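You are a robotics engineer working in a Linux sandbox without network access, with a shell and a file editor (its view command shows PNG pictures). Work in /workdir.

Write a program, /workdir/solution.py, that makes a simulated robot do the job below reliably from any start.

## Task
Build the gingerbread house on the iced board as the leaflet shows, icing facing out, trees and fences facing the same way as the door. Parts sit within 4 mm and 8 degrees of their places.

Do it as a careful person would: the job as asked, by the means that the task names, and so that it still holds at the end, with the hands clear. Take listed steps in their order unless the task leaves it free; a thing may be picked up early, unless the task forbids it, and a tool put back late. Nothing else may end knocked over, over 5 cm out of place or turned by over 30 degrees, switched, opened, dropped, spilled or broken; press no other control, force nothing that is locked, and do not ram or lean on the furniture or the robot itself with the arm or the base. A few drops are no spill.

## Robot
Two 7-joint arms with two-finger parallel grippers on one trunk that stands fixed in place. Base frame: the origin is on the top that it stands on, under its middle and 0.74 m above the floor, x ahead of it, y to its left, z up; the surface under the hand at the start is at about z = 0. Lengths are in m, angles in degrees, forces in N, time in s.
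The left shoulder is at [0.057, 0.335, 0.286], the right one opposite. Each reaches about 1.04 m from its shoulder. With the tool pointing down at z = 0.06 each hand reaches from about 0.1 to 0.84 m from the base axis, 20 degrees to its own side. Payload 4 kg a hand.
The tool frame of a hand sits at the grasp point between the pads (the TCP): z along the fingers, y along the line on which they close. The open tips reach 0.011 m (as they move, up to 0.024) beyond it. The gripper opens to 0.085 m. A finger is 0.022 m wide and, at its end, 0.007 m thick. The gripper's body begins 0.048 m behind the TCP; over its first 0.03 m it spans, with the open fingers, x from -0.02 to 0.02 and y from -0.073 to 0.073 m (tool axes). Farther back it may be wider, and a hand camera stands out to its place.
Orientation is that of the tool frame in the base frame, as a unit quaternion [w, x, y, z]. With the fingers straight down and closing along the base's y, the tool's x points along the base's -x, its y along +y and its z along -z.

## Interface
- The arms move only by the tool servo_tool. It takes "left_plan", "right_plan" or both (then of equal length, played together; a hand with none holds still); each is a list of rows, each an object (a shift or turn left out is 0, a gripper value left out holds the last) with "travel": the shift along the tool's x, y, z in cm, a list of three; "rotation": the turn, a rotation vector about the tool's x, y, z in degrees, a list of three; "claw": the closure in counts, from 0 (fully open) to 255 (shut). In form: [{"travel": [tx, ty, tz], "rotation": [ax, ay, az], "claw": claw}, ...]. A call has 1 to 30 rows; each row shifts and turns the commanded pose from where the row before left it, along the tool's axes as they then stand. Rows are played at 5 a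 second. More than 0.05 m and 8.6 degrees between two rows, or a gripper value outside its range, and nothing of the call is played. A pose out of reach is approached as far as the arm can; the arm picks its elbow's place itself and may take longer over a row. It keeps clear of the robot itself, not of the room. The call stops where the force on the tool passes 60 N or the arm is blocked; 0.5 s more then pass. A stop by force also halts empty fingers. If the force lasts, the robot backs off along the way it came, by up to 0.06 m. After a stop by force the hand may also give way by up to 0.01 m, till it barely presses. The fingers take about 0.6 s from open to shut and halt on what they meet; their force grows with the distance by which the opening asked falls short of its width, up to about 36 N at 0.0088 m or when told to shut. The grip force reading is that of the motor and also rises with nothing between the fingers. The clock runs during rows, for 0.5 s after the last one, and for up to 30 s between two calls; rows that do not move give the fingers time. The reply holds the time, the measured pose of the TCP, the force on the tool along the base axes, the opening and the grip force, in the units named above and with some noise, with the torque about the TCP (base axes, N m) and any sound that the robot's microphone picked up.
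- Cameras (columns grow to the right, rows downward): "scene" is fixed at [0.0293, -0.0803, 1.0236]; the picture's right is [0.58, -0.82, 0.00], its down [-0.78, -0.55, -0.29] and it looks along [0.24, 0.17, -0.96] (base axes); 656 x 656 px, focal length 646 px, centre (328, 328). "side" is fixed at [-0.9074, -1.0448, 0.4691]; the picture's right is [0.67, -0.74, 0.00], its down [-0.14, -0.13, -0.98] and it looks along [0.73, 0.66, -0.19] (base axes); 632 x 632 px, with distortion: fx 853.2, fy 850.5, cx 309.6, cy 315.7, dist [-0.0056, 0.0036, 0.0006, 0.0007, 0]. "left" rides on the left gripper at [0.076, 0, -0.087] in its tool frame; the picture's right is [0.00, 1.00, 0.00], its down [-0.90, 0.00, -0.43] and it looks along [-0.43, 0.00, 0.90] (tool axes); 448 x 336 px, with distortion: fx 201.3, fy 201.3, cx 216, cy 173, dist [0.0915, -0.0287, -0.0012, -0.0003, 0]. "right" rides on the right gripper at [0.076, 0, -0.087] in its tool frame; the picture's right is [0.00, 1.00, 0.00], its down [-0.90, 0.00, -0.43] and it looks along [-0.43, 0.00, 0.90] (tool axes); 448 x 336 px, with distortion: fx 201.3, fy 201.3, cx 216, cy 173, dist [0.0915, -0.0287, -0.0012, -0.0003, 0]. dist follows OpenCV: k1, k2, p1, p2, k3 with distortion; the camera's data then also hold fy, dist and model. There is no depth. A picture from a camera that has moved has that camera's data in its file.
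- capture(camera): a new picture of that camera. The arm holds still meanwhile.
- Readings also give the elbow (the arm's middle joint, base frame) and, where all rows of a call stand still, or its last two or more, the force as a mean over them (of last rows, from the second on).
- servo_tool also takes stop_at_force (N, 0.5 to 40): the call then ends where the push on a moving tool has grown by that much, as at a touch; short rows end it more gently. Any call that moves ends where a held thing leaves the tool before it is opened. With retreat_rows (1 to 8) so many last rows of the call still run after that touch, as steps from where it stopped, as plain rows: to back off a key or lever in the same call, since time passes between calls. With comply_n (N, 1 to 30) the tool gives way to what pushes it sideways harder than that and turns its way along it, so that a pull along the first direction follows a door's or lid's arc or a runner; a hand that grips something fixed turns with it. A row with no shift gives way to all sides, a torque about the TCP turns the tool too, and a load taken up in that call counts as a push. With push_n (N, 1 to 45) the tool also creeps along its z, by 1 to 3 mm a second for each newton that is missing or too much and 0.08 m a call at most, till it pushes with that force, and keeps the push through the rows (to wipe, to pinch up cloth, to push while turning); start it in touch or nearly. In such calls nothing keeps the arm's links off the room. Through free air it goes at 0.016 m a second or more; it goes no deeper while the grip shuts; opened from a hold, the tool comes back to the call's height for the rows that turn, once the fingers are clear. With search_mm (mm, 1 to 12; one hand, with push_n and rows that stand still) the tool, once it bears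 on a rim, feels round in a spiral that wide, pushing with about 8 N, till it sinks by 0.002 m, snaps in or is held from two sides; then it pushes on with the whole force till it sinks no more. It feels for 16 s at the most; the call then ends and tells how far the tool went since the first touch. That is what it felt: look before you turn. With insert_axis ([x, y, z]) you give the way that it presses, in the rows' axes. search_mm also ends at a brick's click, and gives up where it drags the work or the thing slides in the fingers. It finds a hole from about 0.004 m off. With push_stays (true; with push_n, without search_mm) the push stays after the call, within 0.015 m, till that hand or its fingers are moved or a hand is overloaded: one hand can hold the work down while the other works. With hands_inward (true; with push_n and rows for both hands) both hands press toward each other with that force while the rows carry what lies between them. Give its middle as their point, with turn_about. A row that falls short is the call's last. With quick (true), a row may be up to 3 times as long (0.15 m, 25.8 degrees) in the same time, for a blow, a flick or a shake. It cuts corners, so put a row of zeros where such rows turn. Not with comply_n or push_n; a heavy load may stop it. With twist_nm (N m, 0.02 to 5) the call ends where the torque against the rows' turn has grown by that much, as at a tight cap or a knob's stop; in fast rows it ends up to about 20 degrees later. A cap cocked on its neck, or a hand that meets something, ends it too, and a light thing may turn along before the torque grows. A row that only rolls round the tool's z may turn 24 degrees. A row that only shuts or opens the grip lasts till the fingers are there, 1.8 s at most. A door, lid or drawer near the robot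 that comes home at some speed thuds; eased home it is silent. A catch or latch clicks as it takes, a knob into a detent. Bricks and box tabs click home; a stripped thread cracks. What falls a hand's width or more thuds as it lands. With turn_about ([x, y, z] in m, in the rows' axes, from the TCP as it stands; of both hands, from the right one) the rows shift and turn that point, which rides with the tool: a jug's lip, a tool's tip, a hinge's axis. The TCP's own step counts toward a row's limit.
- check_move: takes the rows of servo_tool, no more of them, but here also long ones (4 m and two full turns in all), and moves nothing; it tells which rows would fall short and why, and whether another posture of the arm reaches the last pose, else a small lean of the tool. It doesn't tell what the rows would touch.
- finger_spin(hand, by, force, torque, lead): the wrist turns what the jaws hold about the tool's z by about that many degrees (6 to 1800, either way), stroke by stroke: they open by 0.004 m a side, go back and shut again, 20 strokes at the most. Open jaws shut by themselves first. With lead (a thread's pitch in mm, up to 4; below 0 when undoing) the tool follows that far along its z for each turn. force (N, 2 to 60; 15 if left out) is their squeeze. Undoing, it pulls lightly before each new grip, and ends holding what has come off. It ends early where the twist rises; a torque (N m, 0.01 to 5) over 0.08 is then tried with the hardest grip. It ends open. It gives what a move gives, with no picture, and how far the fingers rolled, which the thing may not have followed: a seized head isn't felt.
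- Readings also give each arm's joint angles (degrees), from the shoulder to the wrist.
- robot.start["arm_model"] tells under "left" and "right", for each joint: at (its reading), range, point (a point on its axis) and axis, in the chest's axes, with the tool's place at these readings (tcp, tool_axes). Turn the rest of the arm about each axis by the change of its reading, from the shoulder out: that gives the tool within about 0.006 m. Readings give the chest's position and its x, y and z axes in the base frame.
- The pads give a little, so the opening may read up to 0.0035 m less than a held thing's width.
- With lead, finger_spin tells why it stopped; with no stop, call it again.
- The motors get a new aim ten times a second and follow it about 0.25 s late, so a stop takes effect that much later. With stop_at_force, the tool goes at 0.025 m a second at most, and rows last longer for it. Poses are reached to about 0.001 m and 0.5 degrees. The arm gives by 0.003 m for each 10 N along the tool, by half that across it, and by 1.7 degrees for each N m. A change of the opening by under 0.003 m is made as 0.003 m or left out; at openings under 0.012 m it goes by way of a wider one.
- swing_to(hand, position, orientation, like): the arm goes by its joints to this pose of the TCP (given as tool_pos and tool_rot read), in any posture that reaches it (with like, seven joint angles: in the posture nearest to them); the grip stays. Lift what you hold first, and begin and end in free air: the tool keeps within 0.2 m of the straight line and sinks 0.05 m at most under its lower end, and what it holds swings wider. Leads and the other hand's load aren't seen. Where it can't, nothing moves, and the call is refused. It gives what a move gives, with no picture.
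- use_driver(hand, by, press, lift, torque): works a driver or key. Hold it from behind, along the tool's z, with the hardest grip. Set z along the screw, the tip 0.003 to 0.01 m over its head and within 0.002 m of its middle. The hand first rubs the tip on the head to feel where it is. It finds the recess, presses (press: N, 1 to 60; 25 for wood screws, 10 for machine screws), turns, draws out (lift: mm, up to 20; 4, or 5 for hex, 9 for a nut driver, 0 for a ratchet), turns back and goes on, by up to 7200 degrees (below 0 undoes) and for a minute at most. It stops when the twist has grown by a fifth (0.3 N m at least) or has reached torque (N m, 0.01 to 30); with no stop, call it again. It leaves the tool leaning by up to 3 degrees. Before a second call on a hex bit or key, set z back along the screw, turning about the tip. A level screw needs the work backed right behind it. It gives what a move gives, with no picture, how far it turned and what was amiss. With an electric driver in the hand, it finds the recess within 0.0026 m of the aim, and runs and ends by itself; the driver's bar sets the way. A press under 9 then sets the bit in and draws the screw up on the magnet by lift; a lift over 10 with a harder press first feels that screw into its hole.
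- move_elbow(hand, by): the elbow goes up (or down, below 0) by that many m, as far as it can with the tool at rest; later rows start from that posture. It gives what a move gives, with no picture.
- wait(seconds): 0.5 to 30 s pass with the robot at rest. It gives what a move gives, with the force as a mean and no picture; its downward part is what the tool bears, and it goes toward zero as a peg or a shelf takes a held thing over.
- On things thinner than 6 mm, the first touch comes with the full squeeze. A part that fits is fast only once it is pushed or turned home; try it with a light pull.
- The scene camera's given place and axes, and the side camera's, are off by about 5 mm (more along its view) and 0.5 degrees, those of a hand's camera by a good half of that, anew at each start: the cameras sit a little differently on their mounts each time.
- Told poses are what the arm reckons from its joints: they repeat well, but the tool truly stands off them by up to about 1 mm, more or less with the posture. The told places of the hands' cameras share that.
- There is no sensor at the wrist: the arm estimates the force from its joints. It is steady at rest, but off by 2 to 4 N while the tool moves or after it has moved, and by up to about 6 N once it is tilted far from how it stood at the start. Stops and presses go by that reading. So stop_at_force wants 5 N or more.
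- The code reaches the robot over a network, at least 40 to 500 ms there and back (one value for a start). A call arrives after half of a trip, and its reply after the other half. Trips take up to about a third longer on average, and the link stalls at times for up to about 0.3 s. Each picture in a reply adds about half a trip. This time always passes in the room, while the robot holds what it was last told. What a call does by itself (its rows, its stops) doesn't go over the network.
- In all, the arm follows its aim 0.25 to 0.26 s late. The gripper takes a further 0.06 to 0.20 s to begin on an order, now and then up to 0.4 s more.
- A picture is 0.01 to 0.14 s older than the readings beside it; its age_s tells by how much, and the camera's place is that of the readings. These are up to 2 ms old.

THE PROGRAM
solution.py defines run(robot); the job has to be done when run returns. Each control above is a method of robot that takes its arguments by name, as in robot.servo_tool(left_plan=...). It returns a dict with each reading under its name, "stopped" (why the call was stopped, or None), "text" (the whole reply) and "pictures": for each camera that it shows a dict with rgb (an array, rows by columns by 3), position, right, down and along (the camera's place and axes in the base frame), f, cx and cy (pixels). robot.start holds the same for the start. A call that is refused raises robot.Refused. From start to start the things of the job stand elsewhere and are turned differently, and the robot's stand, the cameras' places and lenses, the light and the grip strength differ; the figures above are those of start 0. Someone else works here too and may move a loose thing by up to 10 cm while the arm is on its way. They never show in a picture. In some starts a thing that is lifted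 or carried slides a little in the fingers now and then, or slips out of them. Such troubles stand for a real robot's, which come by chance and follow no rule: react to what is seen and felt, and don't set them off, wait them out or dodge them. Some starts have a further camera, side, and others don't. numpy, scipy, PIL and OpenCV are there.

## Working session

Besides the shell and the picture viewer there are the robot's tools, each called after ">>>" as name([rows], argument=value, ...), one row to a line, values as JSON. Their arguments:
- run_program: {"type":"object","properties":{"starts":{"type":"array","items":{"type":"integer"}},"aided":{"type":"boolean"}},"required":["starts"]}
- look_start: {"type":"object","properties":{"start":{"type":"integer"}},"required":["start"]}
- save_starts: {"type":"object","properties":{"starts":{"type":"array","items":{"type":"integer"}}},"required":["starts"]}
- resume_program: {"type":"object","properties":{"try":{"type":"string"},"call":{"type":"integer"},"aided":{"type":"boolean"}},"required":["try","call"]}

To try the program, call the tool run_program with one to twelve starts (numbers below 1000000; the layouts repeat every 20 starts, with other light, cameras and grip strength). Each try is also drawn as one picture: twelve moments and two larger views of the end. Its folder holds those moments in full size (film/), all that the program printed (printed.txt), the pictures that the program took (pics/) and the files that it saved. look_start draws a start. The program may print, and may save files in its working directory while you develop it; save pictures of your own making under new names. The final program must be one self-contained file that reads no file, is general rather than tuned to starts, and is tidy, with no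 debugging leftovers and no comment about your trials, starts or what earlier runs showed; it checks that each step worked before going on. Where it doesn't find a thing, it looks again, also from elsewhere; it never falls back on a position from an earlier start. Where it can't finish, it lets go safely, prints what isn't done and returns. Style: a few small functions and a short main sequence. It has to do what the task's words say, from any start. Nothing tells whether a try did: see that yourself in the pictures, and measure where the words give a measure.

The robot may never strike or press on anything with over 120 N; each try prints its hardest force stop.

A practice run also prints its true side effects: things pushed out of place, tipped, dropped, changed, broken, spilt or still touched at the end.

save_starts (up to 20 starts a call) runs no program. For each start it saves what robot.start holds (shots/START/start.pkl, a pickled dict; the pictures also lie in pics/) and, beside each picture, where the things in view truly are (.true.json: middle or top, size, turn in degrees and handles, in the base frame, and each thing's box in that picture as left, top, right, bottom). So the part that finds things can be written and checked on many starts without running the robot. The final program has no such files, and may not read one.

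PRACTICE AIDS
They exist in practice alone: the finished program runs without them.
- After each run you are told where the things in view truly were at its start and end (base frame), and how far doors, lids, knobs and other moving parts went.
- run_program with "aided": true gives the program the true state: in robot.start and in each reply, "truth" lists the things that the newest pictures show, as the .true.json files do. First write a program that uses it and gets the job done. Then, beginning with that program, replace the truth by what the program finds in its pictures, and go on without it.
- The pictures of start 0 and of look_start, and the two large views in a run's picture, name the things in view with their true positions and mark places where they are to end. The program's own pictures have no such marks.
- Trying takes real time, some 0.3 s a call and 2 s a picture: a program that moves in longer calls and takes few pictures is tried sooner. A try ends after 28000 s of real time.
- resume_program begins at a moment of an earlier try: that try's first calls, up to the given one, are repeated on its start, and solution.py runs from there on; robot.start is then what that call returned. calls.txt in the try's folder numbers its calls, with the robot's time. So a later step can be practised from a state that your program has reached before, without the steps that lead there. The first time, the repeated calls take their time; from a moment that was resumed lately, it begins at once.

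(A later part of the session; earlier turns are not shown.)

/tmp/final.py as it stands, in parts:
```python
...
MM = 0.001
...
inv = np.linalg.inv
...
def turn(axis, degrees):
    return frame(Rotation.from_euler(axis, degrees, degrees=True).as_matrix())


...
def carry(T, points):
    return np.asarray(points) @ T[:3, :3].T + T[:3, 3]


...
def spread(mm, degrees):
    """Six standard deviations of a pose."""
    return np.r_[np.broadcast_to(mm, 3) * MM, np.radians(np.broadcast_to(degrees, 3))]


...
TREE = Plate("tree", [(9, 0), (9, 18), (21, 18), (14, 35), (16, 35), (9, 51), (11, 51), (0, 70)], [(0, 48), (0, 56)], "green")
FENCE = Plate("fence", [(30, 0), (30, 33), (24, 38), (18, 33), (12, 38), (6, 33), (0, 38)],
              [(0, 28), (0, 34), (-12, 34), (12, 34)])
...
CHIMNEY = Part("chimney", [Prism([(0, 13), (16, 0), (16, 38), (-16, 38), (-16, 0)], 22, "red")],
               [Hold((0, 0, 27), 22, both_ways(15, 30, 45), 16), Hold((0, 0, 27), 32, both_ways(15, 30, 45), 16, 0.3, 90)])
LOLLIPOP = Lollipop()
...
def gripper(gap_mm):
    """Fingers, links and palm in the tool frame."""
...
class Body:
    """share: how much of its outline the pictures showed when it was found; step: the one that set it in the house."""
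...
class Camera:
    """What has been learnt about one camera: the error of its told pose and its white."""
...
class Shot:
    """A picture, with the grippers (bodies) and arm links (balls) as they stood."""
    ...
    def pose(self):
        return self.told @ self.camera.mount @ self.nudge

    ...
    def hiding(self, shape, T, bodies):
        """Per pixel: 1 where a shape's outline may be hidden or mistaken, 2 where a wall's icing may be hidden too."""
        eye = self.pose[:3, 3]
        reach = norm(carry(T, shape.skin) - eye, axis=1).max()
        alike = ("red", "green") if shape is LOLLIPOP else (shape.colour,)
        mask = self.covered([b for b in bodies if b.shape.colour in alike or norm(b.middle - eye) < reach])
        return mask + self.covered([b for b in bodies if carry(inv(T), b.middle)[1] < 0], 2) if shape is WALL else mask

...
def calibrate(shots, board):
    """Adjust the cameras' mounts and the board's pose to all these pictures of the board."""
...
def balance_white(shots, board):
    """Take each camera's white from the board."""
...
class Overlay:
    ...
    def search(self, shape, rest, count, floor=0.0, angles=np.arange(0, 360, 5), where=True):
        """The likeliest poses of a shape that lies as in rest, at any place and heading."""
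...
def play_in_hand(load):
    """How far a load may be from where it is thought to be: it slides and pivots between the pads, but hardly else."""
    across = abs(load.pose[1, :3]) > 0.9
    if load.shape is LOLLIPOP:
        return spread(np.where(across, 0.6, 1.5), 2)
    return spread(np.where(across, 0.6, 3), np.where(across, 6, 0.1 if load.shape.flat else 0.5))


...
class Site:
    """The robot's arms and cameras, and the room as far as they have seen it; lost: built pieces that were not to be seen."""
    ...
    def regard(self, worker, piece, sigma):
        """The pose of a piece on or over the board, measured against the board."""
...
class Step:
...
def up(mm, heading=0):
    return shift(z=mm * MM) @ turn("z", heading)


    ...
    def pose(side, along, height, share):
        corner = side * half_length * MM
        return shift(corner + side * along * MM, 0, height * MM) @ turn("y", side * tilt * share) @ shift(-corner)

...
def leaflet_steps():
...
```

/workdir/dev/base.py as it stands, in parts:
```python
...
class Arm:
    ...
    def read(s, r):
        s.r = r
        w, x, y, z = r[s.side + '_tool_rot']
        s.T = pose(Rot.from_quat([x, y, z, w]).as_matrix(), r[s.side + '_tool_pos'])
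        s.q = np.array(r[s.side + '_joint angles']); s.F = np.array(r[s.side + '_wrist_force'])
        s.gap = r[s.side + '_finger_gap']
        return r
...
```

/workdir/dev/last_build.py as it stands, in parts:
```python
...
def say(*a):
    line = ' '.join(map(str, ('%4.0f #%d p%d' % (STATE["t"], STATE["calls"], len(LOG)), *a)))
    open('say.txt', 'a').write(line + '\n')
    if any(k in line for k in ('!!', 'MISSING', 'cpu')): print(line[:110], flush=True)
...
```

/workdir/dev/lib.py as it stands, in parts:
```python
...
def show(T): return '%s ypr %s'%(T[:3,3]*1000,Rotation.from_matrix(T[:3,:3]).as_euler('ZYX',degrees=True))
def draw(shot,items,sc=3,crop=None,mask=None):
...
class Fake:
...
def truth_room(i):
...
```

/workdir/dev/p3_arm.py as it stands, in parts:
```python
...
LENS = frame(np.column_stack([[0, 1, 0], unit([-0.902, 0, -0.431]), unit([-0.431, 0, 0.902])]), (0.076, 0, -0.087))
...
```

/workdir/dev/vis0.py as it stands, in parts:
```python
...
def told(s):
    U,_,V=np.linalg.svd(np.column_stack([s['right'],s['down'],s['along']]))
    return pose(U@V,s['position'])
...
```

View /workdir/v/a.png

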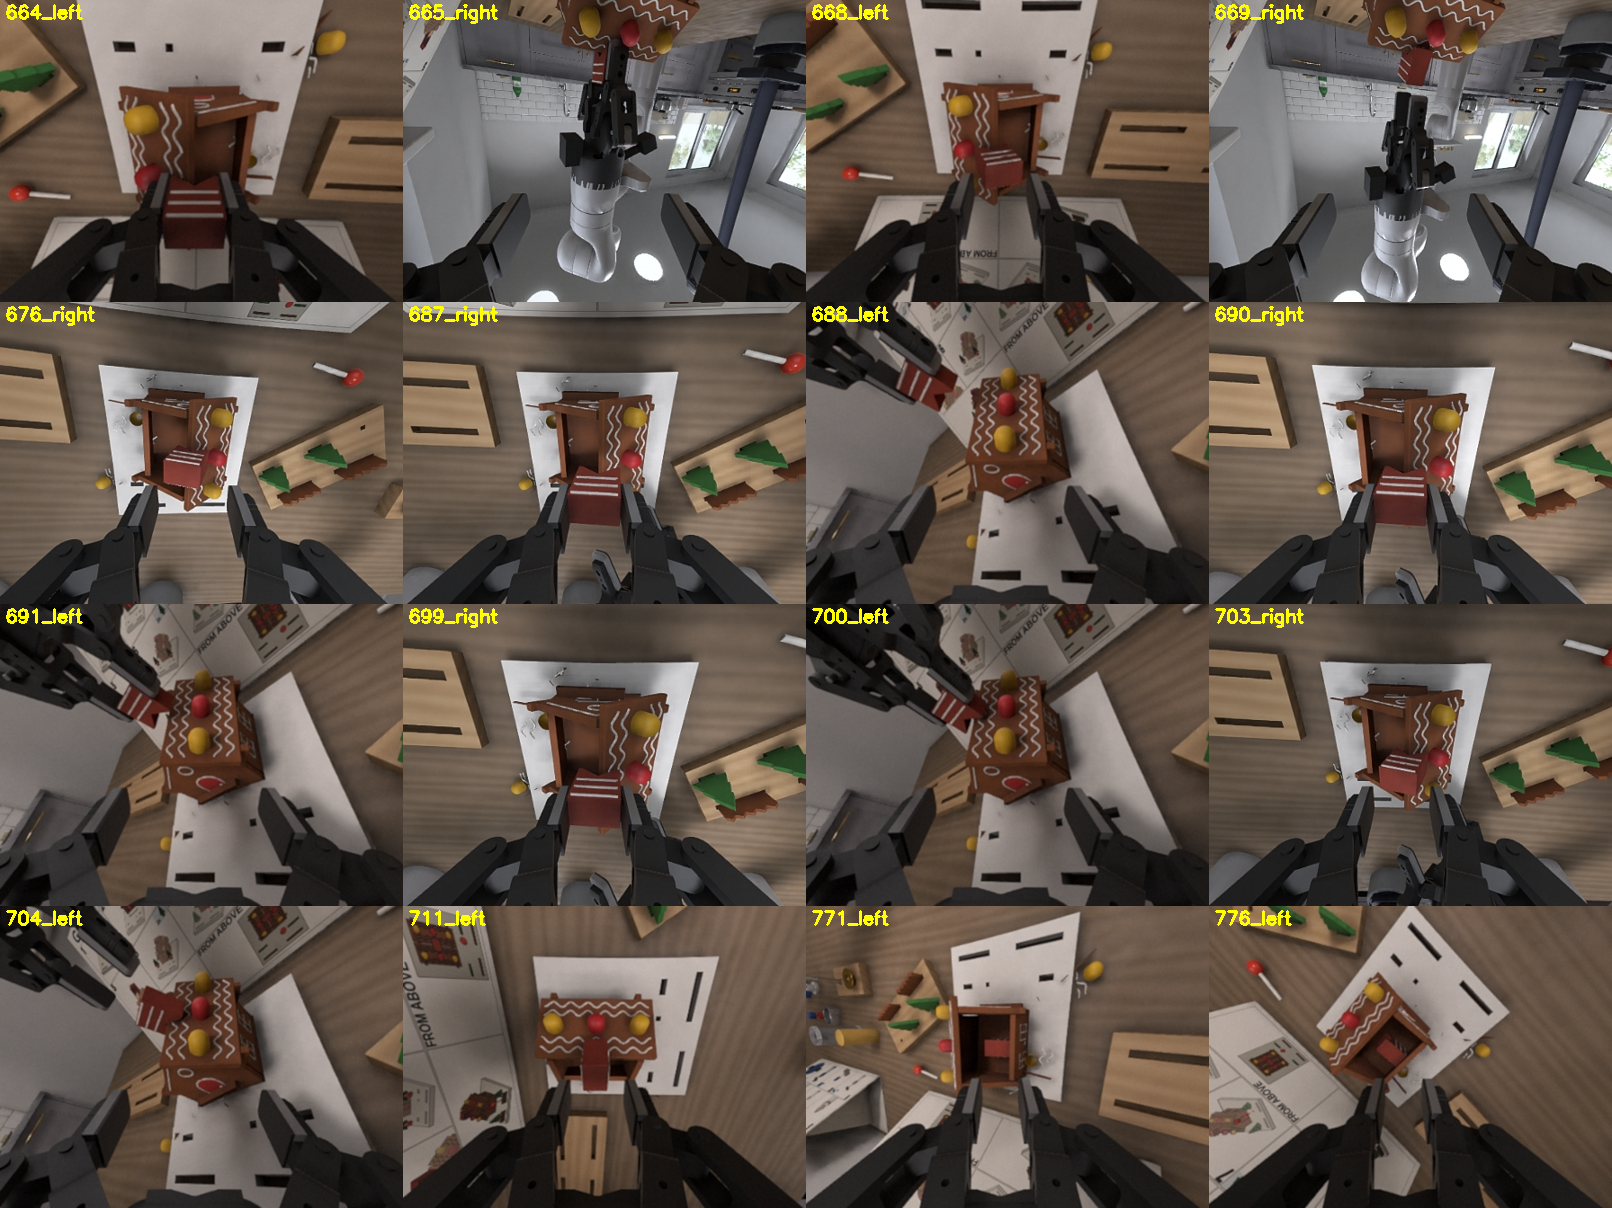

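```bash
cd /workdir/dev; cat lib.py; sed -n 1,185p p2_see.py; cat ../runs/087_start205/pics/576_right.json; ls t1[15]*.py; cat t157.py
```

```text
import pickle,json,time,sys,glob
exec(''.join(open('/workdir/dev/'+f).read() for f in ('p1_geom.py','p2_see.py','p3_arm.py','p5_plan.py')))
from mont import mont
np.set_printoptions(precision=2,suppress=True,linewidth=200)
def heard(a): pass
def keep(s,t): return s
def show(T): return '%s ypr %s'%(T[:3,3]*1000,Rotation.from_matrix(T[:3,:3]).as_euler('ZYX',degrees=True))
def draw(shot,items,sc=3,crop=None,mask=None):
    im=cv2.resize(shot.rgb.astype(np.uint8),None,fx=sc,fy=sc,interpolation=cv2.INTER_CUBIC)
    for shape,T in items:
        p=shot.pixels(shape.rim(carry(inv(T),shot.pose[:3,3]))[0],T)
        for q in (p+.5)*sc-.5: cv2.circle(im,tuple(int(round(a*4)) for a in q),3,(0,255,255),-1,cv2.LINE_AA,2)
    if mask is not None:
        m=cv2.resize(mask,None,fx=sc,fy=sc,interpolation=cv2.INTER_NEAREST); im[cv2.Canny(m*255,50,100)>0]=(255,0,255)
    if crop:
        c=(shot.pixels(items[0][0].middle,items[0][1])*sc).astype(int); c=np.clip(c,crop,np.array(im.shape[1::-1])-crop); im=im[c[1]-crop:c[1]+crop,c[0]-crop:c[0]+crop]
    return im
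def truth(i):
    seen={}
    for f in glob.glob(f'/workdir/shots/{i%20}/pics/*.true.json'):
        for t in json.load(open(f))['things']: seen[(t['name'],tuple(t['centre']))]=t
    return list(seen.values())
PARTS={'door gable':GABLE,'window gable':GABLE,'gingerbread wall':WALL,'biscuit tree':TREE,'biscuit fence':FENCE,'roof slab':SLAB,'biscuit chimney':CHIMNEY,'red lollipop':LOLLIPOP}
def truth_pose(t):
    p=PARTS[t['name']]; yaw=t['yaw']+(90 if p is SLAB else 0)
    if p is LOLLIPOP: return shift(*t['centre'][:2])@turn('z',yaw+LOLLI_YAW)@shift(*-carry(p.rest,p.middle)*[1,1,0])@p.rest
    return shift(*t['centre'][:2])@turn('z',yaw)@p.rest
LOLLI_YAW=270
class Fake:
    def __init__(s,i): s.start=pickle.load(open(f'/workdir/shots/{i}/start.pkl','rb'))
def truth_room(i):
    room=Room(); rb=Fake(i); arms=[Arm(rb,s,room) for s in ('left','right')]; arms[0].other,arms[1].other=arms[::-1]
    pts=[np.array([[5,5,5.]])]
    for t in truth(i):
        if t['name']=='gingerbread leaflet':
            leaf=shift(*t['centre'][:2])@turn('z',t['yaw']+90)@shift(x=-.0965)
            room.fixed+=[Body(LEAFLET,leaf),Body(WINDOW_WALL,leaf)]; room.unseen=Body(UNSEEN,leaf)
        elif t['name']=='iced board': room.board=Body(BOARD,shift(*t['centre'][:2],.018)@turn('z',t['yaw']))
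        elif t['name'] in PARTS:
            b=Body(PARTS[t['name']],truth_pose(t)); b.door=t['name']=='door gable'; room.loose.append(b)
        else:
            sz=np.array(t['size'])+[.012,.012,.012]; g=np.stack(np.meshgrid(*[np.arange(-a/2,a/2,d) for a,d in zip(sz,(.006,.006,.012))]),-1).reshape(-1,3)
            pts.append(carry(shift(*t['centre'])@turn('z',t['yaw']),g))
    if not room.unseen:
        leaf=shift(room.board.pose[0,3]+.14,room.board.pose[1,3]); room.fixed+=[Body(LEAFLET,leaf),Body(WINDOW_WALL,leaf)]; room.unseen=Body(UNSEEN,leaf)
    room.clutter=cKDTree(np.concatenate(pts))
    return room,arms
exec(open('/workdir/dev/p4_site.py').read())
def say(*a): print(*a)
def unbody(b): return Body(gripper(b[0]) if isinstance(b[0],int) else globals()[b[0]],b[1])
def load(run):
    D=pickle.load(open(glob.glob(f'/workdir/runs/{run}/log.pkl')[0],'rb')); cams={}
    for k,(m,w) in D['cams'].items(): cams[k]=Camera(spread(3,.4)); cams[k].mount,cams[k].white=m,w
    S=[]
    for d in D['shots']:
        P=d['told']; s=Shot(dict(right=P[:3,0],down=P[:3,1],along=P[:3,2],position=P[:3,3],rgb=cv2.imdecode(d['png'],1),f=d['focal'][0],fy=d['focal'][1],cx=d['centre'][0],cy=d['centre'][1],dist=d['dist']),cams[d['tag']],[unbody(b) for b in d['hands']],d['balls'])
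        s.room=[unbody(b) for b in d['room']]; s.tag=d['tag']; S.append(s)
    for f in D['fits']:
        for k,n in zip(f['shots'],f['nudges']): S[k].nudge=n
        f['part']=globals()[f['part']]; f['pieces']=[unbody(b) for b in f['pieces']]; f['S']=[S[k] for k in f['shots']]
    return D,S
def fitpics(f,sc=4,crop=300,mask=True):
    return [draw(s,[(f['part'],f['pose']),(BOARD,f['board'])],sc,crop,s.hiding(f['part'],f['pose'],f['pieces']) if mask else None) for s in f['S']]
def log_room(run,p):
    D,S=load(run); i=int(run.split('start')[1]); room=Room(); rb=Fake(i%20); arms=[Arm(rb,s,room) for s in ('left','right')]; arms[0].other,arms[1].other=arms[::-1]
    room.fixed=[unbody(b) for b in D['fixed']]; room.post=room.fixed[0]; room.unseen=Body(UNSEEN,room.fixed[1].pose); room.board=Body(BOARD,D['board']); room.clutter=cKDTree(D['clutter'])
    for b in S[p-1].room: (room.built if abs(carry(inv(room.board.pose),b.middle)[:2]).max()<.1 else room.loose).append(b)
    return room,arms,D,S
def state_room(run,n):
    d=pickle.load(open(f'/workdir/runs/{run}/state{n}.pkl','rb'))
    class R: start=d['start']; Refused=KeyError
    site=Site(R); r=site.room
    r.loose,r.built,more,(r.board,r.unseen)=[[unbody(b) for b in d[k]] for k in ("loose","built","fixed","two")]
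    r.fixed+=more; r.clutter=cKDTree(d["clutter"])
    for b,s in zip(r.built,leaflet_steps()): b.step=s
    return site
def pose_arm(arm,hand,q):
    arm.tool=arm.aim=hand[1]; arm.gap=hand[0]*MM; arm.q=arm.kin.solve(arm.tool[None],[q])[0][0]


# ---------------------------------------------------------------- pictures

SPHERE = unit(np.indices((3, 3, 3)).reshape(3, -1).T - 1)


def ramp(value, zero, one):
    return np.clip((value - zero) / (one - zero), 0, 1)


class Camera:
    """What has been learnt about one camera: the error of its told pose and its white."""

    def __init__(self, doubt):
        self.mount, self.doubt, self.white = np.eye(4), doubt, np.ones(3)


class Shot:
    """A picture, with the grippers (bodies) and arm links (balls) as they stood."""

    def __init__(self, data, camera, hands, balls):
        u, _, v = np.linalg.svd(np.column_stack([data["right"], data["down"], data["along"]]))
        self.told, self.camera, self.hands, self.balls = frame(u @ v, data["position"]), camera, hands, balls
        self.rgb = data["rgb"].astype(np.float32)
        self.focal = np.array([data["f"], data.get("fy", data["f"])])
        self.centre = np.array([data["cx"], data["cy"]])
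        self.dist = data.get("dist", np.zeros(5))
        self.nudge, self.maps = np.eye(4), {}

    @property
    def pose(self):
        return self.told @ self.camera.mount @ self.nudge

    def pixels(self, points, T=np.eye(4)):
        q = carry(inv(self.pose) @ T, points)
        x, y = np.moveaxis((q[..., :2] / q[..., 2:].clip(1e-3)).clip(-1.7, 1.7), -1, 0)
        k1, k2, p1, p2, k3 = self.dist
        r = x * x + y * y
        s = r.clip(max=2.5)
        g = 1 + s * (k1 + s * (k2 + s * k3))
        bent = np.stack([x * g + 2 * p1 * x * y + p2 * (r + 2 * x * x), y * g + p1 * (r + 2 * y * y) + 2 * p2 * x * y], -1)
        return bent * self.focal + self.centre

    def covered(self, bodies, margin=3):
        """Mask of the pixels that these bodies or the robot may cover."""
        mask = np.zeros(self.rgb.shape[:2], np.uint8)
        for body in list(bodies) + self.hands:
            for prism in body.shape.prisms:
                if carry(inv(self.pose) @ body.pose, prism.corners)[..., 2].max() > 0:
                    near, far = np.round(self.pixels(prism.corners, body.pose)).astype(np.int32)
                    sides = np.stack([near, np.roll(near, 1, 0), np.roll(far, 1, 0), far], 1)
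                    for face in (near, far, *sides):
                        cv2.fillPoly(mask, [face], 1)
        depth = carry(inv(self.pose), self.balls[:, :3])[:, 2]
        for ball in self.balls[depth > self.balls[:, 3]]:
            cv2.fillConvexPoly(mask, cv2.convexHull(self.pixels(ball[:3] + ball[3] * SPHERE).astype(np.int32)), 1)
        mask[:2], mask[-2:], mask[:, :2], mask[:, -2:] = 1, 1, 1, 1
        return cv2.dilate(mask, np.ones((2 * margin + 1,) * 2, np.uint8))

    def hiding(self, shape, T, bodies):
        """Per pixel: 1 where a shape's outline may be hidden or mistaken, 2 where a wall's icing may be hidden too."""
        eye = self.pose[:3, 3]
        reach = norm(carry(T, shape.skin) - eye, axis=1).max()
        alike = ("red", "green") if shape is LOLLIPOP else (shape.colour,)
        mask = self.covered([b for b in bodies if b.shape.colour in alike or norm(b.middle - eye) < reach])
        return mask + self.covered([b for b in bodies if carry(inv(T), b.middle)[1] < 0], 2) if shape is WALL else mask

    def likeness(self, colour):
        """How much each pixel looks like a colour, 0 to 1."""
        if not self.maps:
            rgb = cv2.GaussianBlur(self.rgb, (0, 0), 0.6) / self.camera.white.astype(np.float32)
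            r, g, b = np.log(rgb + 5).transpose(2, 0, 1)
            u, v = r - g, b - g
            self.maps = {
                "brown": ramp(u, 0.27, 0.42) * ramp(u + v, 0.48, 0.34) * ramp(u + v, -0.3, -0.12),
                "red": ramp(u, 0.32, 0.5) * ramp(u + 1.5 * v, 0.08, 0.26),
                "green": ramp(u, -0.08, -0.28) * ramp(v, -0.1, -0.3),
                "yellow": ramp(u + v, -0.35, -0.6) * ramp(u, -0.05, 0.08),
                "white": rgb.min(2) / np.percentile(rgb.min(2), 98),
                "wood": ramp(u, 0.04, 0.09) * ramp(u, 0.36, 0.28) * ramp(v, -0.03, -0.08) * ramp(v, -0.5, -0.4),
            }
        return self.maps[colour]

    def bare(self):
        """How much each pixel looks like the bare table."""
        r, g, b = np.log(cv2.GaussianBlur(self.rgb, (0, 0), 1.2) + 5).transpose(2, 0, 1)
        wood = (self.likeness("wood") > 0.9) & (self.likeness("white") < 0.6) & (self.covered([]) == 0)
        if wood.sum() < 500:
            return self.likeness("wood").astype(np.float32)
        off = np.hypot(r - g - np.median((r - g)[wood]), b - g - np.median((b - g)[wood]))
        return (ramp(off, 0.075, 0.05) * (g < np.median(g[wood]) + 0.45)).astype(np.float32)

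    def filled(self, colour):
        """The likeness with the thin lines of icing closed."""
        image = self.likeness(colour).astype(np.float32)
        if colour in ("brown", "green", "red"):
            return cv2.morphologyEx(image, cv2.MORPH_CLOSE, np.ones((5, 5), np.uint8))
        return image.clip(max=1)


def sample(image, pixels, order=1):
    return map_coordinates(image, np.moveaxis(pixels[..., ::-1], -1, 0), order=order, mode="nearest")


def find_edges(shot, colour, pixels, normals, reach):
    """Where each normal leaves the colour, in pixels from its start, and whether it clearly does."""
    steps = np.arange(-reach - 2.5, reach + 2.6, 0.5)
    line = pixels[:, None] + steps[:, None] * normals[:, None]
    if colour == "any":
        profile = np.stack([np.log(sample(shot.rgb[..., c], line) + 5) for c in range(3)], -1)
    else:
        profile = sample(shot.likeness(colour), line)
    three = (profile[:, :-2] + profile[:, 1:-1] + profile[:, 2:]) / 3
    fall, sharp, steps = three[:, :-6] - three[:, 6:], profile[:, 3:-5] - profile[:, 5:-3], steps[4:-4]
    if colour == "any":
        fall, sharp = np.sqrt(norm(fall, axis=2)), np.sqrt(norm(sharp, axis=2))
    best = np.argmax((fall + 0.5 * sharp) * (1 - 0.3 * abs(steps) / reach), axis=1)
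    clear = fall[np.arange(len(best)), best] > (0.15 if colour == "white" else 0.4)
    offset = steps[best]
    for _ in range(2):
        line = pixels[:, None] + (offset[:, None] + np.linspace(-2, 2, 9))[..., None] * normals[:, None]
        rgb = np.stack([sample(shot.rgb[..., c], line) for c in range(3)], -1)
        contrast = rgb[:, 0] - rgb[:, -1]
        share = ((rgb - rgb[:, -1:]) * contrast[:, None]).sum(2) / ((contrast ** 2).sum(1)[:, None] + 1)
        offset = offset + (share[:, 1:-1].sum(1) / 2 - 1.75).clip(-0.8, 0.8)
    return offset, clear


def find_icing(shot, pixels, normals, reach):
    """Where each normal crosses a line of icing, in pixels from its start, and whether it clearly does."""
    steps = np.arange(-reach - 2, reach + 2.1, 0.5)
    profile = sample(shot.rgb[..., 2], pixels[:, None] + steps[:, None] * normals[:, None]) + 5
    windows = np.lib.stride_tricks.sliding_window_view(profile, 9, axis=1)
    ridge = np.log(windows[..., 3:6].mean(2) / windows[..., [0, -1]].max(2))
    rows, best = np.arange(len(pixels)), np.argmax(ridge * (1 - 0.3 * abs(steps[4:-4]) / reach), axis=1)
    mass = (windows[rows, best] - windows[rows, best][:, [0, -1]].max(1, keepdims=True)).clip(1e-3)
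    return steps[4:-4][best] + mass @ np.linspace(-2, 2, 9) / mass.sum(1), ridge[rows, best] > 0.25


def visible_rim(shot, shape, T, mask, floor):
    """Of the outline that nothing hides: pixels, normals, colours, how far a twist moves each along its normal, and
    how much each counts, which is little on an edge that is seen end on."""
    eye = carry(inv(T), shot.pose[:3, 3])
    points, out, along, colours = shape.rim(eye)
    pixels = shot.pixels(points, T)
    tangent = unit(shot.pixels(points + 1e-4 * along, T) - pixels)
    normals = tangent[:, ::-1] * [1, -1]
    normals *= np.sign(((shot.pixels(points + 1e-4 * out, T) - pixels) * normals).sum(1))[:, None]
    slope = np.stack([((shot.pixels(points + 1e-5 * e, T) - pixels) * normals).sum(1) for e in np.eye(3)], 1) / 1e-5
    worth = ramp(norm(np.cross(along, unit(points - eye)), axis=1), 0.1, 0.6)
    free = (sample(mask, pixels, 0) <= (colours == "icing")) & (carry(T, points)[:, 2] > floor)
    return pixels[free], normals[free], colours[free], np.c_[slope, np.cross(points, slope)][free], worth[free]


def equations(jacobian, colours, offset, weight):
    """Normal equations for a small motion, allowing for the whole outline looking a little swollen or shrunk."""
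    rows = np.c_[jacobian, colours != "icing", offset]
    sums = rows.T * weight @ rows
    sums -= np.outer(sums[6], sums[6]) / (sums[6, 6] + 0.4 ** -2)
    return sums[:6, :6], sums[:6, 7]


def measure(shot, shape, T, mask, reach, floor=-1.0):
    """Normal equations for moving the shape onto its edges, and counts of edges met and due."""
    pixels, normals, colours, jacobian, worth = visible_rim(shot, shape, T, mask, floor)
    offset, clear = np.zeros(len(pixels)), np.zeros(len(pixels), bool)
    for colour in set(colours):
        own = colours == colour
        lines = pixels[own], normals[own], reach
        offset[own], clear[own] = find_icing(shot, *lines) if colour == "icing" else find_edges(shot, colour, *lines)
    weight = worth * clear / (1 + (offset / (0.3 * reach)) ** 2) / (0.5 * reach) ** 2
    return *equations(jacobian, colours, offset, weight), worth[clear & (abs(offset) < 1.2)].sum(), worth.sum()


def loosened(hessian, gradient, shot, T, slack):
    """The same equations, allowing for the camera's pose being a little off in this shot."""
    to_shape = adjoint(inv(T) @ shot.pose)
    damp = inv(np.eye(6) + hessian @ to_shape @ np.diag(slack ** 2) @ to_shape.T)
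    return damp @ hessian, damp @ gradient


SLACK = spread(0.3, 0.06)


{"position": [0.5133, -0.2507, 0.1475], "right": [-0.9021, -0.4168, -0.1117], "down": [0.0615, -0.3802, 0.9228], "along": [-0.427, 0.8257, 0.3687], "f": 201.3, "cx": 216.0, "cy": 173.0, "fy": 201.3, "dist": [0.0915, -0.0287, -0.0012, -0.0003, 0], "model": "radial", "age_s": 0.124}t11.py
t115.py
t116.py
t155.py
t156.py
t157.py
exec(open('t60.py').read().split('\nif __name__')[0])
from PIL import Image
def study(run):
    i=int(run.split('start')[1])%20
    room,arms,steps=slab_room(i,10); lol=room.built[-1]
    cam={k:Camera(spread(3,.4)) for k in ('left','right')}
    fs=sorted(glob.glob(f'/workdir/runs/{run}/pics/*.png'),key=lambda f:int(f.split('/')[-1].split('_')[0])); num={int(f.split('/')[-1].split('_')[0]):f for f in fs}
    def shots(ns,gap=85):
        out=[]
        for n in ns:
            f=num[n]; tag=f[:-4].split('_')[-1]; d=json.load(open(f[:-3]+'json')); d['rgb']=np.array(Image.open(f))[...,:3]
            s=Shot(d,cam[tag],[],np.zeros((0,4))); s.hands=[Body(gripper(gap),s.told@inv(LENS))]; out.append(s)
        return out
    k=[j for j,f in enumerate(fs) if 'scene' in f][2]
    N=sorted(num); S=shots([int(f.split('/')[-1][:3]) for f in fs[k+1:k+15] if 'scene' not in f])
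    b=calibrate(S,room.board.pose); balance_white(S,b); room.move_board(b)
    site=Site(Fake(i)); site.room=room
    global say; say=lambda *a:None
    pairs=[(n,n+1) for n in N if n+1 in num and 'scene' not in num[n]+num[n+1]][-14:]
    B=room.board.pose; lol.pose=B@steps[9].seat; out=[]
    for ns in pairs[-2:]:
        S=shots(ns[:1]); out.append(S[0].told@inv(LENS))
    T=out[0]; side=num[pairs[-1][0]].split('_')[-1][:-4]
    def gap(T,g): return 1000*gripper(g).distance(carry(inv(T)@lol.pose,LOLLIPOP.ball)[None])[0]-11
    path=[gap(t,13) for t in between(out[0],out[1],6)]; lift=[gap(shift(z=z)@out[1],13) for z in (.01,.02,.04,.06)]
    o=inv(B)@T
    print(run[-3:],side,'tcp',(o[:3,3]*1000).round(),'z',o[:3,2].round(2),'x',o[:3,0].round(1),'shut %.1f open %.1f'%(gap(T,7),gap(T,13)),np.round(path),np.round(lift),'ball in tool',(1000*carry(inv(T)@lol.pose,LOLLIPOP.ball)).round(),flush=True)
for r in sys.argv[1:]: study(r.split('/')[-1])
```

```bash
cd /workdir/dev; cat > t90.py <<'EOF'
import glob,re,numpy as np
out={'chimney':[],'slab':[]}
for d in sorted(glob.glob('/workdir/runs/0[4-9]*')):
    try: L=open(d+'/say.txt').read().splitlines()
    except: continue
    step=None; seated=False; w=None
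    for l in L:
        if 'STEP' in l: step=l.split('STEP ')[1]
        if 'watch [' in l: w=l.split('watch ')[1].split(']')[0]+']'
        k='chimney' if step=='chimney' else 'slab' if step and 'slab' in step else None
        if not k: continue
        if '[seated]' in l: seated=True
        m=re.search(r'  at \[(.*?)\] ypr \[(.*?)\]',l)
        if m and seated:
            seated=False; p=list(map(float,m.group(1).split())); a=list(map(float,m.group(2).split()))
            out[k].append((d.split('/')[-1],p,a,w))
        if 'MISSED' in l: print(d,step,'MISSED')
for k,v in out.items():
    P=np.array([x[1] for x in v]); A=np.array([x[2] for x in v])
    print(k,len(v),'z pct',np.percentile(P[:,2],[0,5,25,50,75,95,100]).round(1),'ang',np.percentile(abs(A[:,1:]).max(1),[50,90,100]).round(1))
    for x in v:
        if abs(x[1][2])>1.8 or max(map(abs,x[2][1:]))>3: print('  ',x)
    print([x[3] for x in v if k=='chimney'][-40:])
EOF
python t90.py
```

```text
/workdir/runs/081_start190 chimney MISSED
/workdir/runs/081_start190 chimney MISSED
/workdir/runs/081_start190 chimney MISSED
/workdir/runs/081_start190 chimney MISSED
chimney 47 z pct [-0.4 -0.1  0.7  1.5  2.7 35.8 36.9] ang [1.1 3.1 4.3]
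   ('041_start52', [-0.8, 0.3, 35.7], [-0.0, -0.3, -0.1], '[ 0.09 -0.19 -0.08]')
   ('041_start56', [2.3, -1.9, 33.9], [0.2, -0.2, 1.4], '[ 0.09 -0.21 -0.04]')
   ('041_start57', [-2.2, 1.1, 35.8], [-0.2, 0.0, 2.7], '[-0.11 -0.08  0.07]')
   ('041_start58', [2.0, 0.1, 35.8], [0.0, -0.9, 0.1], '[-0.17 -0.01  0.07]')
   ('041_start59', [1.4, -0.6, 35.4], [0.1, -0.3, 1.1], '[ 0.08 -0.21 -0.04]')
   ('041_start60', [-2.0, -0.2, 36.9], [-0.2, 0.2, 0.0], '[-0.13 -0.1  -0.02]')
   ('041_start62', [-0.4, 1.9, 35.4], [-0.0, 0.2, 1.5], '[ 0.08 -0.17 -0.05]')
   ('041_start66', [1.2, -1.5, 35.0], [0.1, -0.3, -3.3], '[ 0.08 -0.23 -0.04]')
   ('075_start124', [0.6, 1.6, 0.2], [-0.2, -0.1, 3.2], '[-0.15  0.08 -0.02]')
   ('075_start130', [-0.1, 0.8, 0.8], [-0.1, 0.1, 3.2], '[ 0.08  0.23 -0.03]')
   ('075_start135', [0.1, -1.4, 0.2], [-0.0, -0.0, -4.3], '[ 0.01 -0.24 -0.01]')
   ('075_start139', [0.1, 0.1, 1.9], [0.2, -0.0, -2.5], '[ 0.08 -0.21 -0.03]')
   ('081_start190', [-0.4, 1.1, 2.5], [-0.0, -0.0, -1.7], '[ 0.08  0.23 -0.03]')
   ('081_start190', [-0.1, 0.6, 2.5], [-0.0, -0.1, -2.9], '[ 0.08  0.23 -0.03]')
   ('081_start190', [-0.9, 0.8, 2.6], [-0.1, -0.3, -1.4], '[ 0.08  0.23 -0.03]')
   ('081_start190', [-0.1, 0.7, 2.8], [-0.1, -0.5, -2.7], '[ 0.08  0.23 -0.03]')
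   ('081_start190', [0.3, 0.5, 3.1], [0.0, -0.1, -3.1], '[ 0.08  0.23 -0.03]')
   ('081_start190', [0.1, 0.4, 2.2], [0.2, 0.1, -2.4], '[ 0.08  0.23 -0.03]')
   ('081_start190', [0.3, -0.8, 2.9], [0.1, 0.1, -3.0], '[ 0.08  0.23 -0.03]')
   ('081_start190', [0.1, -0.2, 3.0], [0.2, 0.1, -3.7], '[ 0.08  0.23 -0.03]')
   ('081_start190', [0.6, -2.0, 2.4], [0.1, 0.2, -1.3], '[ 0.08  0.23 -0.03]')
   ('081_start190', [0.8, -1.8, 2.2], [0.1, 0.1, -1.1], '[ 0.08  0.23 -0.03]')
   ('081_start191', [0.1, -0.7, 2.0], [0.1, -0.6, -0.3], '[-0.19  0.02  0.02]')
   ('081_start194', [0.0, 1.6, 2.1], [-0.1, -0.1, -0.1], '[-0.15 -0.14  0.03]')
['[ 0.08 -0.23 -0.04]', '[ 0.14  0.21 -0.08]', '[-0.04  0.11  0.06]', '[ 0.07 -0.14  0.02]', '[ 0.15  0.21 -0.08]', '[ 0.01 -0.24 -0.01]', '[-0.07  0.09  0.08]', '[ 0.09 -0.17 -0.05]', '[-0.15  0.08 -0.02]', '[-0.2  -0.05  0.03]', '[ 0.08  0.23 -0.03]', '[-0.09  0.09  0.09]', '[ 0.01 -0.24 -0.01]', '[ 0.08 -0.21 -0.03]', '[ 0.14  0.21 -0.08]', '[-0.15  0.08 -0.02]', '[ 0.08 -0.23 -0.04]', '[-0.16 -0.    0.05]', '[-0.2  -0.05  0.03]', '[ 0.08  0.23 -0.03]', '[ 0.09 -0.19 -0.08]', '[0.13 0.11 0.02]', '[ 0.14  0.21 -0.08]', '[ 0.08 -0.23 -0.03]', '[-0.19  0.02 -0.05]', '[ 0.08 -0.12  0.08]', '[ 0.08  0.23 -0.03]', '[ 0.08  0.23 -0.03]', '[ 0.08  0.23 -0.03]', '[ 0.08  0.23 -0.03]', '[ 0.08  0.23 -0.03]', '[ 0.08  0.23 -0.03]', '[ 0.08  0.23 -0.03]', '[ 0.08  0.23 -0.03]', '[ 0.08  0.23 -0.03]', '[ 0.08  0.23 -0.03]', '[-0.19  0.02  0.02]', '[ 0.09 -0.19 -0.08]', '[ 0.11 -0.18 -0.04]', '[-0.15 -0.14  0.03]']
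slab 68 z pct [-0.2  0.   0.1  0.4  0.8 29.8 30.6] ang [0.3 0.5 0.7]
   ('041_start52', [1.5, -0.8, 29.8], [0.6, -0.3, -0.1], '[0.04 0.14 0.18]')
   ('041_start56', [-3.0, 0.3, 30.0], [-0.3, -0.5, -0.2], '[-0.01  0.14  0.14]')
   ('041_start57', [-2.5, 2.6, 29.3], [-0.1, 0.2, -0.0], '[ 0.15 -0.08  0.19]')
   ('041_start58', [1.4, 1.3, 29.8], [0.1, 0.3, -0.3], '[-0.07  0.17  0.11]')
   ('041_start59', [-0.8, 0.4, 30.6], [0.4, -0.1, 0.5], '[-0.02  0.14  0.13]')
   ('041_start60', [2.2, -1.6, 30.0], [-0.1, 0.1, 0.1], '[-0.04  0.12  0.14]')
   ('041_start62', [0.2, 0.9, 28.6], [-0.2, 0.3, 0.3], '[-0.09  0.09  0.12]')
   ('041_start66', [-0.3, 2.2, 28.9], [0.1, -0.1, 0.0], '[-0.03  0.11  0.14]')
[]
```

```bash
cd /workdir/dev; awk '/STEP chimney/,/STEP left tree/' ../runs/081_start190/say.txt | grep -v "pinch\|over " | sed -n '1,32p;$p' | cut -c1-230; awk '/STEP chimney/,/STEP left tree/' ../runs/081_start190/say.txt | grep "PLACED\|regard" | cut -c1-130; cat > t91.py <<'EOF'
exec(open('lib.py').read())
exec(open('p6_work.py').read())
from PIL import Image
def note_fit(*a): pass
def error(*a): return ''
run='087_start205'
room,arms=truth_room(5); steps=leaflet_steps()
cam={k:Camera(spread(3,.4)) for k in ('left','right')}
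fs=glob.glob(f'/workdir/runs/{run}/pics/*.png'); num={int(f.split('/')[-1].split('_')[0]):f for f in fs}
def shot(n,gap=85):
    f=num[n]; tag=f[:-4].split('_')[-1]; d=json.load(open(f[:-3]+'json')); d['rgb']=np.array(Image.open(f))[...,:3]
    s=Shot(d,cam[tag],[],np.zeros((0,4))); s.hands=[Body(gripper(gap),s.told@inv(LENS))]; return s
S=[shot(n) for n in (17,21,24,26,29,32,34,40,45,48,50,53,56,58)]
b=calibrate(S,room.board.pose); balance_white(S,b); room.board.pose=b
room.loose=[p for p in room.loose if p.shape in (TREE,FENCE,LOLLIPOP)]
room.built=[Body(s.part,b@s.seat) for s in steps[:6]]
site=Site(Fake(5)); site.room=room
class W: pass
def pair(n):
    a,c=shot(n,32),shot(n+1); a.hands,c.hands=a.hands+c.hands,c.hands+a.hands
    w=W(); w.look=lambda:a; w.other=W(); w.other.look=lambda:c; w.tool=a.told@inv(LENS); w.S=[a,c]; return w
if __name__=='__main__':
  w=pair(564); seat=b@steps[6].seat
  if (inv(seat)@w.tool)[0,1]<-5: seat=seat@turn('z',180)
  load=Body(CHIMNEY,inv(w.tool)@seat@up(35)); ims=[]
  for n in (564,567,575,578,581,589,592,595,604,607):
    w=pair(n); pose=site.regard(w,Body(CHIMNEY,w.tool@load.pose),play_in_hand(load)); load.pose=inv(w.tool)@pose
    seat=room.board.pose@steps[6].seat; o=inv(seat)@pose
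    print(n,'AT',show(o),'tool',show(inv(seat)@w.tool),'%.1f'%(1000*carry(o,CHIMNEY.skin[CHIMNEY.skin[:,2]<MM])[:,2].max()))
    if n in (567,575,578): ims+=[draw(s,[(CHIMNEY,pose)]+[(p.shape,p.pose) for p in room.built[4:]],5,250,s.hiding(CHIMNEY,pose,room.built)) for s in w.S]
  cv2.imwrite('/workdir/v/a.png',np.vstack([np.hstack(ims[0::2]),np.hstack(ims[1::2])])[...,::-1])
EOF
python t91.py | cut -c1-240
```

```text
 620 #371 p89 STEP chimney
 659 #384 p92   board [-2.2 -0.2  0. ] ypr [ 0.  0. -0.] [('252/252', '[-0.2 -0.  -0.1] ypr [-0.   0.1  0. ]'), ('226/226', '[1.3 1.3 0.8] ypr [-0.  -0.1 -0. ]'), ('250/250', '[ 0.5 -0.4  0.2] ypr [-0. -0.  0.]')]
 659 #384 p92   PLACED left roof slab 1.1 mm 1.5 deg [-0.2 -1.3  0.3] ypr [-0.3 -0.2 -1.5]
 659 #384 p92   PLACED right roof slab 1.4 mm 1.3 deg [-0.   1.6  0.3] ypr [-0.4  0.3  1.2]
 663 #386 p93   refit chimney [-1.  -1.1 -0. ] ypr [-1.1  0.   0. ] 45/48 
 663 #386 p93   PLACED chimney 378.5 mm 84.8 deg [-360.4  -36.  -109.8] ypr [-84.8   0.1  -0. ]
 663 #386 p93   plan right cost 0.6 tilt 0 [ 0.  -0.  38.9] ypr [ 90.   0. 180.] [ -1.  33.   0. 111.  -0.  36.  97.] [ 43.  34.   0.  83.  -0.  63. 137.]
 679 #391 p94   refit chimney [ 0.7 -0.1 -0. ] ypr [-0.3 -0.   0. ] 58/66 
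 681 #392 p94     [around] [0.3 0.1 0.1] ypr [0.  0.  0.1] F=[-0.5, 0.6, 1.0] gap=48.0 grip=0.0
 692 #403 p94     [shut] [0.3 0.2 0.2] ypr [0.  0.  0.1] F=[-0.5, 0.6, 1.0] gap=31.9 grip=1.9
 693 #404 p94     [lifted] [ 0.1 -0.2  0. ] ypr [0.  0.  0.1] F=[0.3, 1.3, 0.1] gap=31.9 grip=2.0
 698 #406 p94     [entry] [0.4 0.3 0.2] ypr [0.1 0.2 0.2] F=[-0.5, 0.2, 0.3] gap=31.9 grip=2.6
 707 #410 p94   watch [ 0.08  0.23 -0.03] [-32.  67. -36.  83. -37.  89. -40.]
 707 #412 p96   board [0.3 0.8 0. ] ypr [-0.  0.  0.] [('224/224', '[0.  0.1 0.1] ypr [-0.   0.   0.1]'), ('0/0', '[-0.  0.  0.] ypr [ 0.  0. -0.]')]
 707 #412 p96   slid? 45/75 45/75 [ 0.3  0.8 -0.2] ypr [-0.1 -0.1  3.3]
 707 #412 p96   regard chimney [ 0.3  0.8 -0.2] ypr [-0.1 -0.1  3.3] 45/75 
 707 #412 p96     at [ 0.7  2.  34.6] ypr [-0.2  0.1  3.4] F [-0.5, 0.2, 0.3] grip 2.6
 710 #415 p98   board [0.1 0.  0. ] ypr [-0.  0.  0.] [('144/144', '[0.  0.  0.2] ypr [0.  0.  0.1]'), ('0/0', '[ 0. -0.  0.] ypr [0. 0. 0.]')]
 710 #415 p98   slid? 41/76 41/76 [0.3 1.2 0.2] ypr [-0.1 -0.1  2.8]
 710 #415 p98   regard chimney [0.3 1.2 0.2] ypr [-0.1 -0.1  2.8] 41/76 
 710 #415 p98     at [ 0.3  2.  10.3] ypr [0.1 0.2 3.1] F [0.4, 1.5, 0.9] grip 2.4
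 712 #417 p98     [poised] [ 0.   0.5 -0.4] ypr [-0.1  0.1  0. ] F=[-0.4, 1.0, 0.7] gap=31.9 grip=2.1
 713 #418 p98     [in] [ 0.5 -0.3  0.3] ypr [-0.1  0.1  0. ] F=[-0.6, 1.2, 1.8] gap=31.9 grip=2.1
 714 #419 p98     [seated] [ 0.4 -0.1 -0.1] ypr [-0.1  0.1  0. ] F=[-0.1, 0.4, 1.3] gap=31.9 grip=2.1
 714 #421 p100   board [-0.1  0.   0. ] ypr [ 0. -0.  0.] [('139/139', '[0.  0.1 0.1] ypr [-0.  -0.   0.1]'), ('0/0', '[-0.  0.  0.] ypr [ 0.  0. -0.]')]
 714 #421 p100   regard chimney [0.1 0.8 1.8] ypr [-0.1 -0.  -1.8] 33/47 
 714 #421 p100     at [-0.4  1.1  2.5] ypr [-0.  -0.  -1.7] F [-0.1, 0.4, 1.3] grip 2.1
 715 #422 p100     [seated] [-0.   0.1 -1.8] ypr [-0.1 -0.   0. ] F=[-0.1, 0.3, 4.1] gap=31.9 grip=2.0
 715 #424 p102   board [-0.2 -0.2  0. ] ypr [-0. -0.  0.] [('139/139', '[0.  0.  0.1] ypr [-0. -0.  0.]'), ('0/0', '[0. 0. 0.] ypr [ 0.  0. -0.]')]
 715 #424 p102   regard chimney [ 0.3 -0.1  0.6] ypr [-0.1 -0.  -1.1] 31/43 
 715 #424 p102     at [-0.1  0.6  2.5] ypr [-0.  -0.1 -2.9] F [-0.1, 0.3, 4.1] grip 2.0
 715 #424 p102   MISSED
 749 #482 p128 STEP left tree
 659 #384 p92   PLACED left roof slab 1.1 mm 1.5 deg [-0.2 -1.3  0.3] ypr [-0.3 -0.2 -1.5]
 659 #384 p92   PLACED right roof slab 1.4 mm 1.3 deg [-0.   1.6  0.3] ypr [-0.4  0.3  1.2]
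 663 #386 p93   PLACED chimney 378.5 mm 84.8 deg [-360.4  -36.  -109.8] ypr [-84.8   0.1  -0. ]
 707 #412 p96   regard chimney [ 0.3  0.8 -0.2] ypr [-0.1 -0.1  3.3] 45/75 
 710 #415 p98   regard chimney [0.3 1.2 0.2] ypr [-0.1 -0.1  2.8] 41/76 
 714 #421 p100   regard chimney [0.1 0.8 1.8] ypr [-0.1 -0.  -1.8] 33/47 
 715 #424 p102   regard chimney [ 0.3 -0.1  0.6] ypr [-0.1 -0.  -1.1] 31/43 
 716 #427 p104   regard chimney [-0.1 -0.3 -1.5] ypr [-0.   0.1  2. ] 39/67 
 722 #435 p106   regard chimney [-0.1  0.7  1.5] ypr [-0.1 -0.  -1.5] 33/44 
 723 #438 p108   regard chimney [0.1 0.2 0.7] ypr [-0.  -0.  -1.2] 33/42 
 724 #441 p110   regard chimney [ 0.2 -0.2 -1.5] ypr [-0.1  0.   3.1] 40/70 
 730 #449 p112   regard chimney [ 0.2 -0.3  1.2] ypr [ 0.1  0.  -2.9] 32/43 
 731 #452 p114   regard chimney [-0.2  0.3  2.3] ypr [0.2 0.2 0.7] 29/37 
 733 #455 p116   regard chimney [-0.2  0.4 -1.2] ypr [-0.   0.1  4.3] 34/58 
 737 #461 p118   regard chimney [-0.1  0.3  1.8] ypr [-0.   0.  -3.1] 35/37 
 738 #464 p120   regard chimney [0.2 0.2 1.7] ypr [ 0.   0.  -0.8] 31/35 
 739 #467 p122   regard chimney [ 0.  -0.1 -0.1] ypr [0.1 0.1 0. ] 32/53 
 745 #475 p124   regard chimney [ 0.1 -0.7  1.6] ypr [ 0.   0.1 -1.4] 29/31 
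 746 #478 p126   regard chimney [ 0.  -0.   2.3] ypr [0.  0.  0.3] 29/29 
 749 #482 p128   regard chimney [-0.1 -0.6 -1.4] ypr [-0.4  0.2  1.4] 67/120 
 749 #482 p128   PLACED chimney 2.7 mm 0.5 deg [ 0.7 -2.3  0.8] ypr [-0.3  0.2  0.3]
 749 #482 p128   PLACED chimney 2.7 mm 0.5 deg [ 0.7 -2.3  0.8] ypr [-0.3  0.2  0.3]
  board [ 0.26  0.07 -0.  ] ypr [0.02 0.   0.  ] [('224/224', '[0.01 0.05 0.04] ypr [-0.01  0.05  0.08]'), ('0/0', '[0. 0. 0.] ypr [0. 0. 0.]')]
  slid? 49/76 49/76 [ 0.01 -3.07  0.95] ypr [ 0.01  0.08 -2.11]
  regard chimney [ 0.01 -3.07  0.95] ypr [ 0.01  0.08 -2.11] 49/76 
564 AT [-0.24 -3.14 35.95] ypr [-0.01  0.08 -2.12] tool [-0.54 -2.5  75.52] ypr [-90.15  -0.14 179.98] 37.0
  board [-0.01  0.18  0.01] ypr [-0.03 -0.    0.  ] [('143/143', '[-0.    0.02  0.08] ypr [-0.   -0.01  0.02]'), ('0/0', '[ 0. -0.  0.] ypr [-0.  0. -0.]')]
  regard chimney [ 0.   -0.73  0.54] ypr [-0.02  0.02  0.  ] 50/75 
567 AT [-0.39 -0.48 12.21] ypr [ 0.05 -0.11  1.05] tool [-0.83 -1.29 51.24] ypr [ -90.07    3.03 -179.81] 13.1
  board [-0.34 -0.08 -0.  ] ypr [ 0. -0.  0.] [('139/139', '[-0.    0.02 -0.03] ypr [ 0.   -0.01  0.03]'), ('0/0', '[-0.  0. -0.] ypr [-0.  0. -0.]')]
  regard chimney [-0.17 -0.67  1.98] ypr [ 0.06 -0.04  1.47] 27/42 
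575 AT [-0.19 -0.62  3.35] ypr [ 0.09 -0.06  3.62] tool [-0.4  -1.44 40.4 ] ypr [ -90.09    4.13 -179.9 ] 4.7
  board [ 0.1   0.24 -0.01] ypr [-0.03  0.    0.  ] [('139/139', '[ 0.   -0.   -0.09] ypr [0. 0. 0.]'), ('0/0', '[ 0.  0. -0.] ypr [-0.  0.  0.]')]
  regard chimney [-0.05 -1.04  2.08] ypr [-0.08  0.07 -1.63] 26/38 
578 AT [ 0.12 -1.26  3.39] ypr [ 0.04 -0.03  2.07] tool [-0.06 -0.96 38.42] ypr [ -90.06    4.21 -179.87] 4.4
  board [-0.16 -0.18 -0.02] ypr [ 0.02 -0.    0.  ] [('138/138', '[-0.01  0.   -0.17] ypr [ 0.   -0.03  0.01]'), ('0/0', '[ 0. -0.  0.] ypr [-0.  0. -0.]')]
  regard chimney [ 0.01  0.19 -1.88] ypr [ 0.06 -0.03 -5.28] 42/59 
581 AT [0.19 0.55 8.58] ypr [ 0.1  -0.15 -3.8 ] tool [-0.06  0.97 45.49] ypr [ -90.06    3.61 -179.77] 10.0
  board [ 0.22 -0.06 -0.02] ypr [-0.01 -0.    0.  ] [('136/136', '[ 0.   -0.01 -0.24] ypr [ 0.   -0.   -0.01]'), ('0/0', '[ 0. -0.  0.] ypr [0. 0. 0.]')]
  regard chimney [-0.11 -0.36  1.54] ypr [ 0.03 -0.02  2.18] 26/37 
589 AT [-0.3  -0.13  2.69] ypr [ 0.16 -0.03  2.71] tool [-0.34 -2.12 37.99] ypr [ -90.04    7.94 -179.93] 3.9
  board [0.08 0.06 0.01] ypr [ 0.01 -0.   -0.  ] [('136/136', '[-0.    0.01  0.1 ] ypr [-0.   -0.03  0.01]'), ('0/0', '[-0. -0.  0.] ypr [ 0.  0. -0.]')]
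  regard chimney [ 0.03 -0.36  1.9 ] ypr [-0.03  0.01  1.17] 28/36 
592 AT [-0.27 -0.41  3.16] ypr [ 0.13 -0.12  3.95] tool [-0.4  -1.99 36.58] ypr [ -90.03    8.01 -179.83] 4.5
  board [-0.07 -0.05 -0.01] ypr [-0.01  0.    0.  ] [('140/140', '[ 0.   0.  -0.1] ypr [0.   0.01 0.01]'), ('0/0', '[0. 0. 0.] ypr [ 0.  0. -0.]')]
  regard chimney [-0.03  0.02 -1.61] ypr [ 0.09 -0.03 -5.25] 37/57 
595 AT [-0.68 -0.02  8.38] ypr [ 0.19 -0.04 -4.69] tool [-0.72  0.35 43.45] ypr [ -90.07    4.62 -179.94] 9.9
  board [-0.1   0.18  0.02] ypr [0.02 0.   0.  ] [('134/134', '[0.   0.02 0.22] ypr [-0.    0.01  0.01]'), ('0/0', '[0. 0. 0.] ypr [-0.  0. -0.]')]
  regard chimney [-0.04 -0.92  1.12] ypr [-0.12  0.08  0.7 ] 26/36 
604 AT [-0.45 -2.31  2.38] ypr [-0.05 -0.03 -0.02] tool [-0.49 -3.46 36.26] ypr [ -90.18    8.59 -179.88] 3.1
  board [-0.11 -0.18 -0.  ] ypr [0.01 0.   0.  ] [('134/134', '[-0.    0.04  0.01] ypr [ 0.   -0.    0.05]'), ('0/0', '[0. 0. 0.] ypr [ 0.  0. -0.]')]
  regard chimney [0.24 0.31 2.44] ypr [-0.07  0.02  1.92] 24/32 
607 AT [-0.32 -1.59  2.43] ypr [-0.08 -0.03  1.97] tool [-0.62 -3.09 33.86] ypr [ -90.13    8.65 -179.86] 3.5
```

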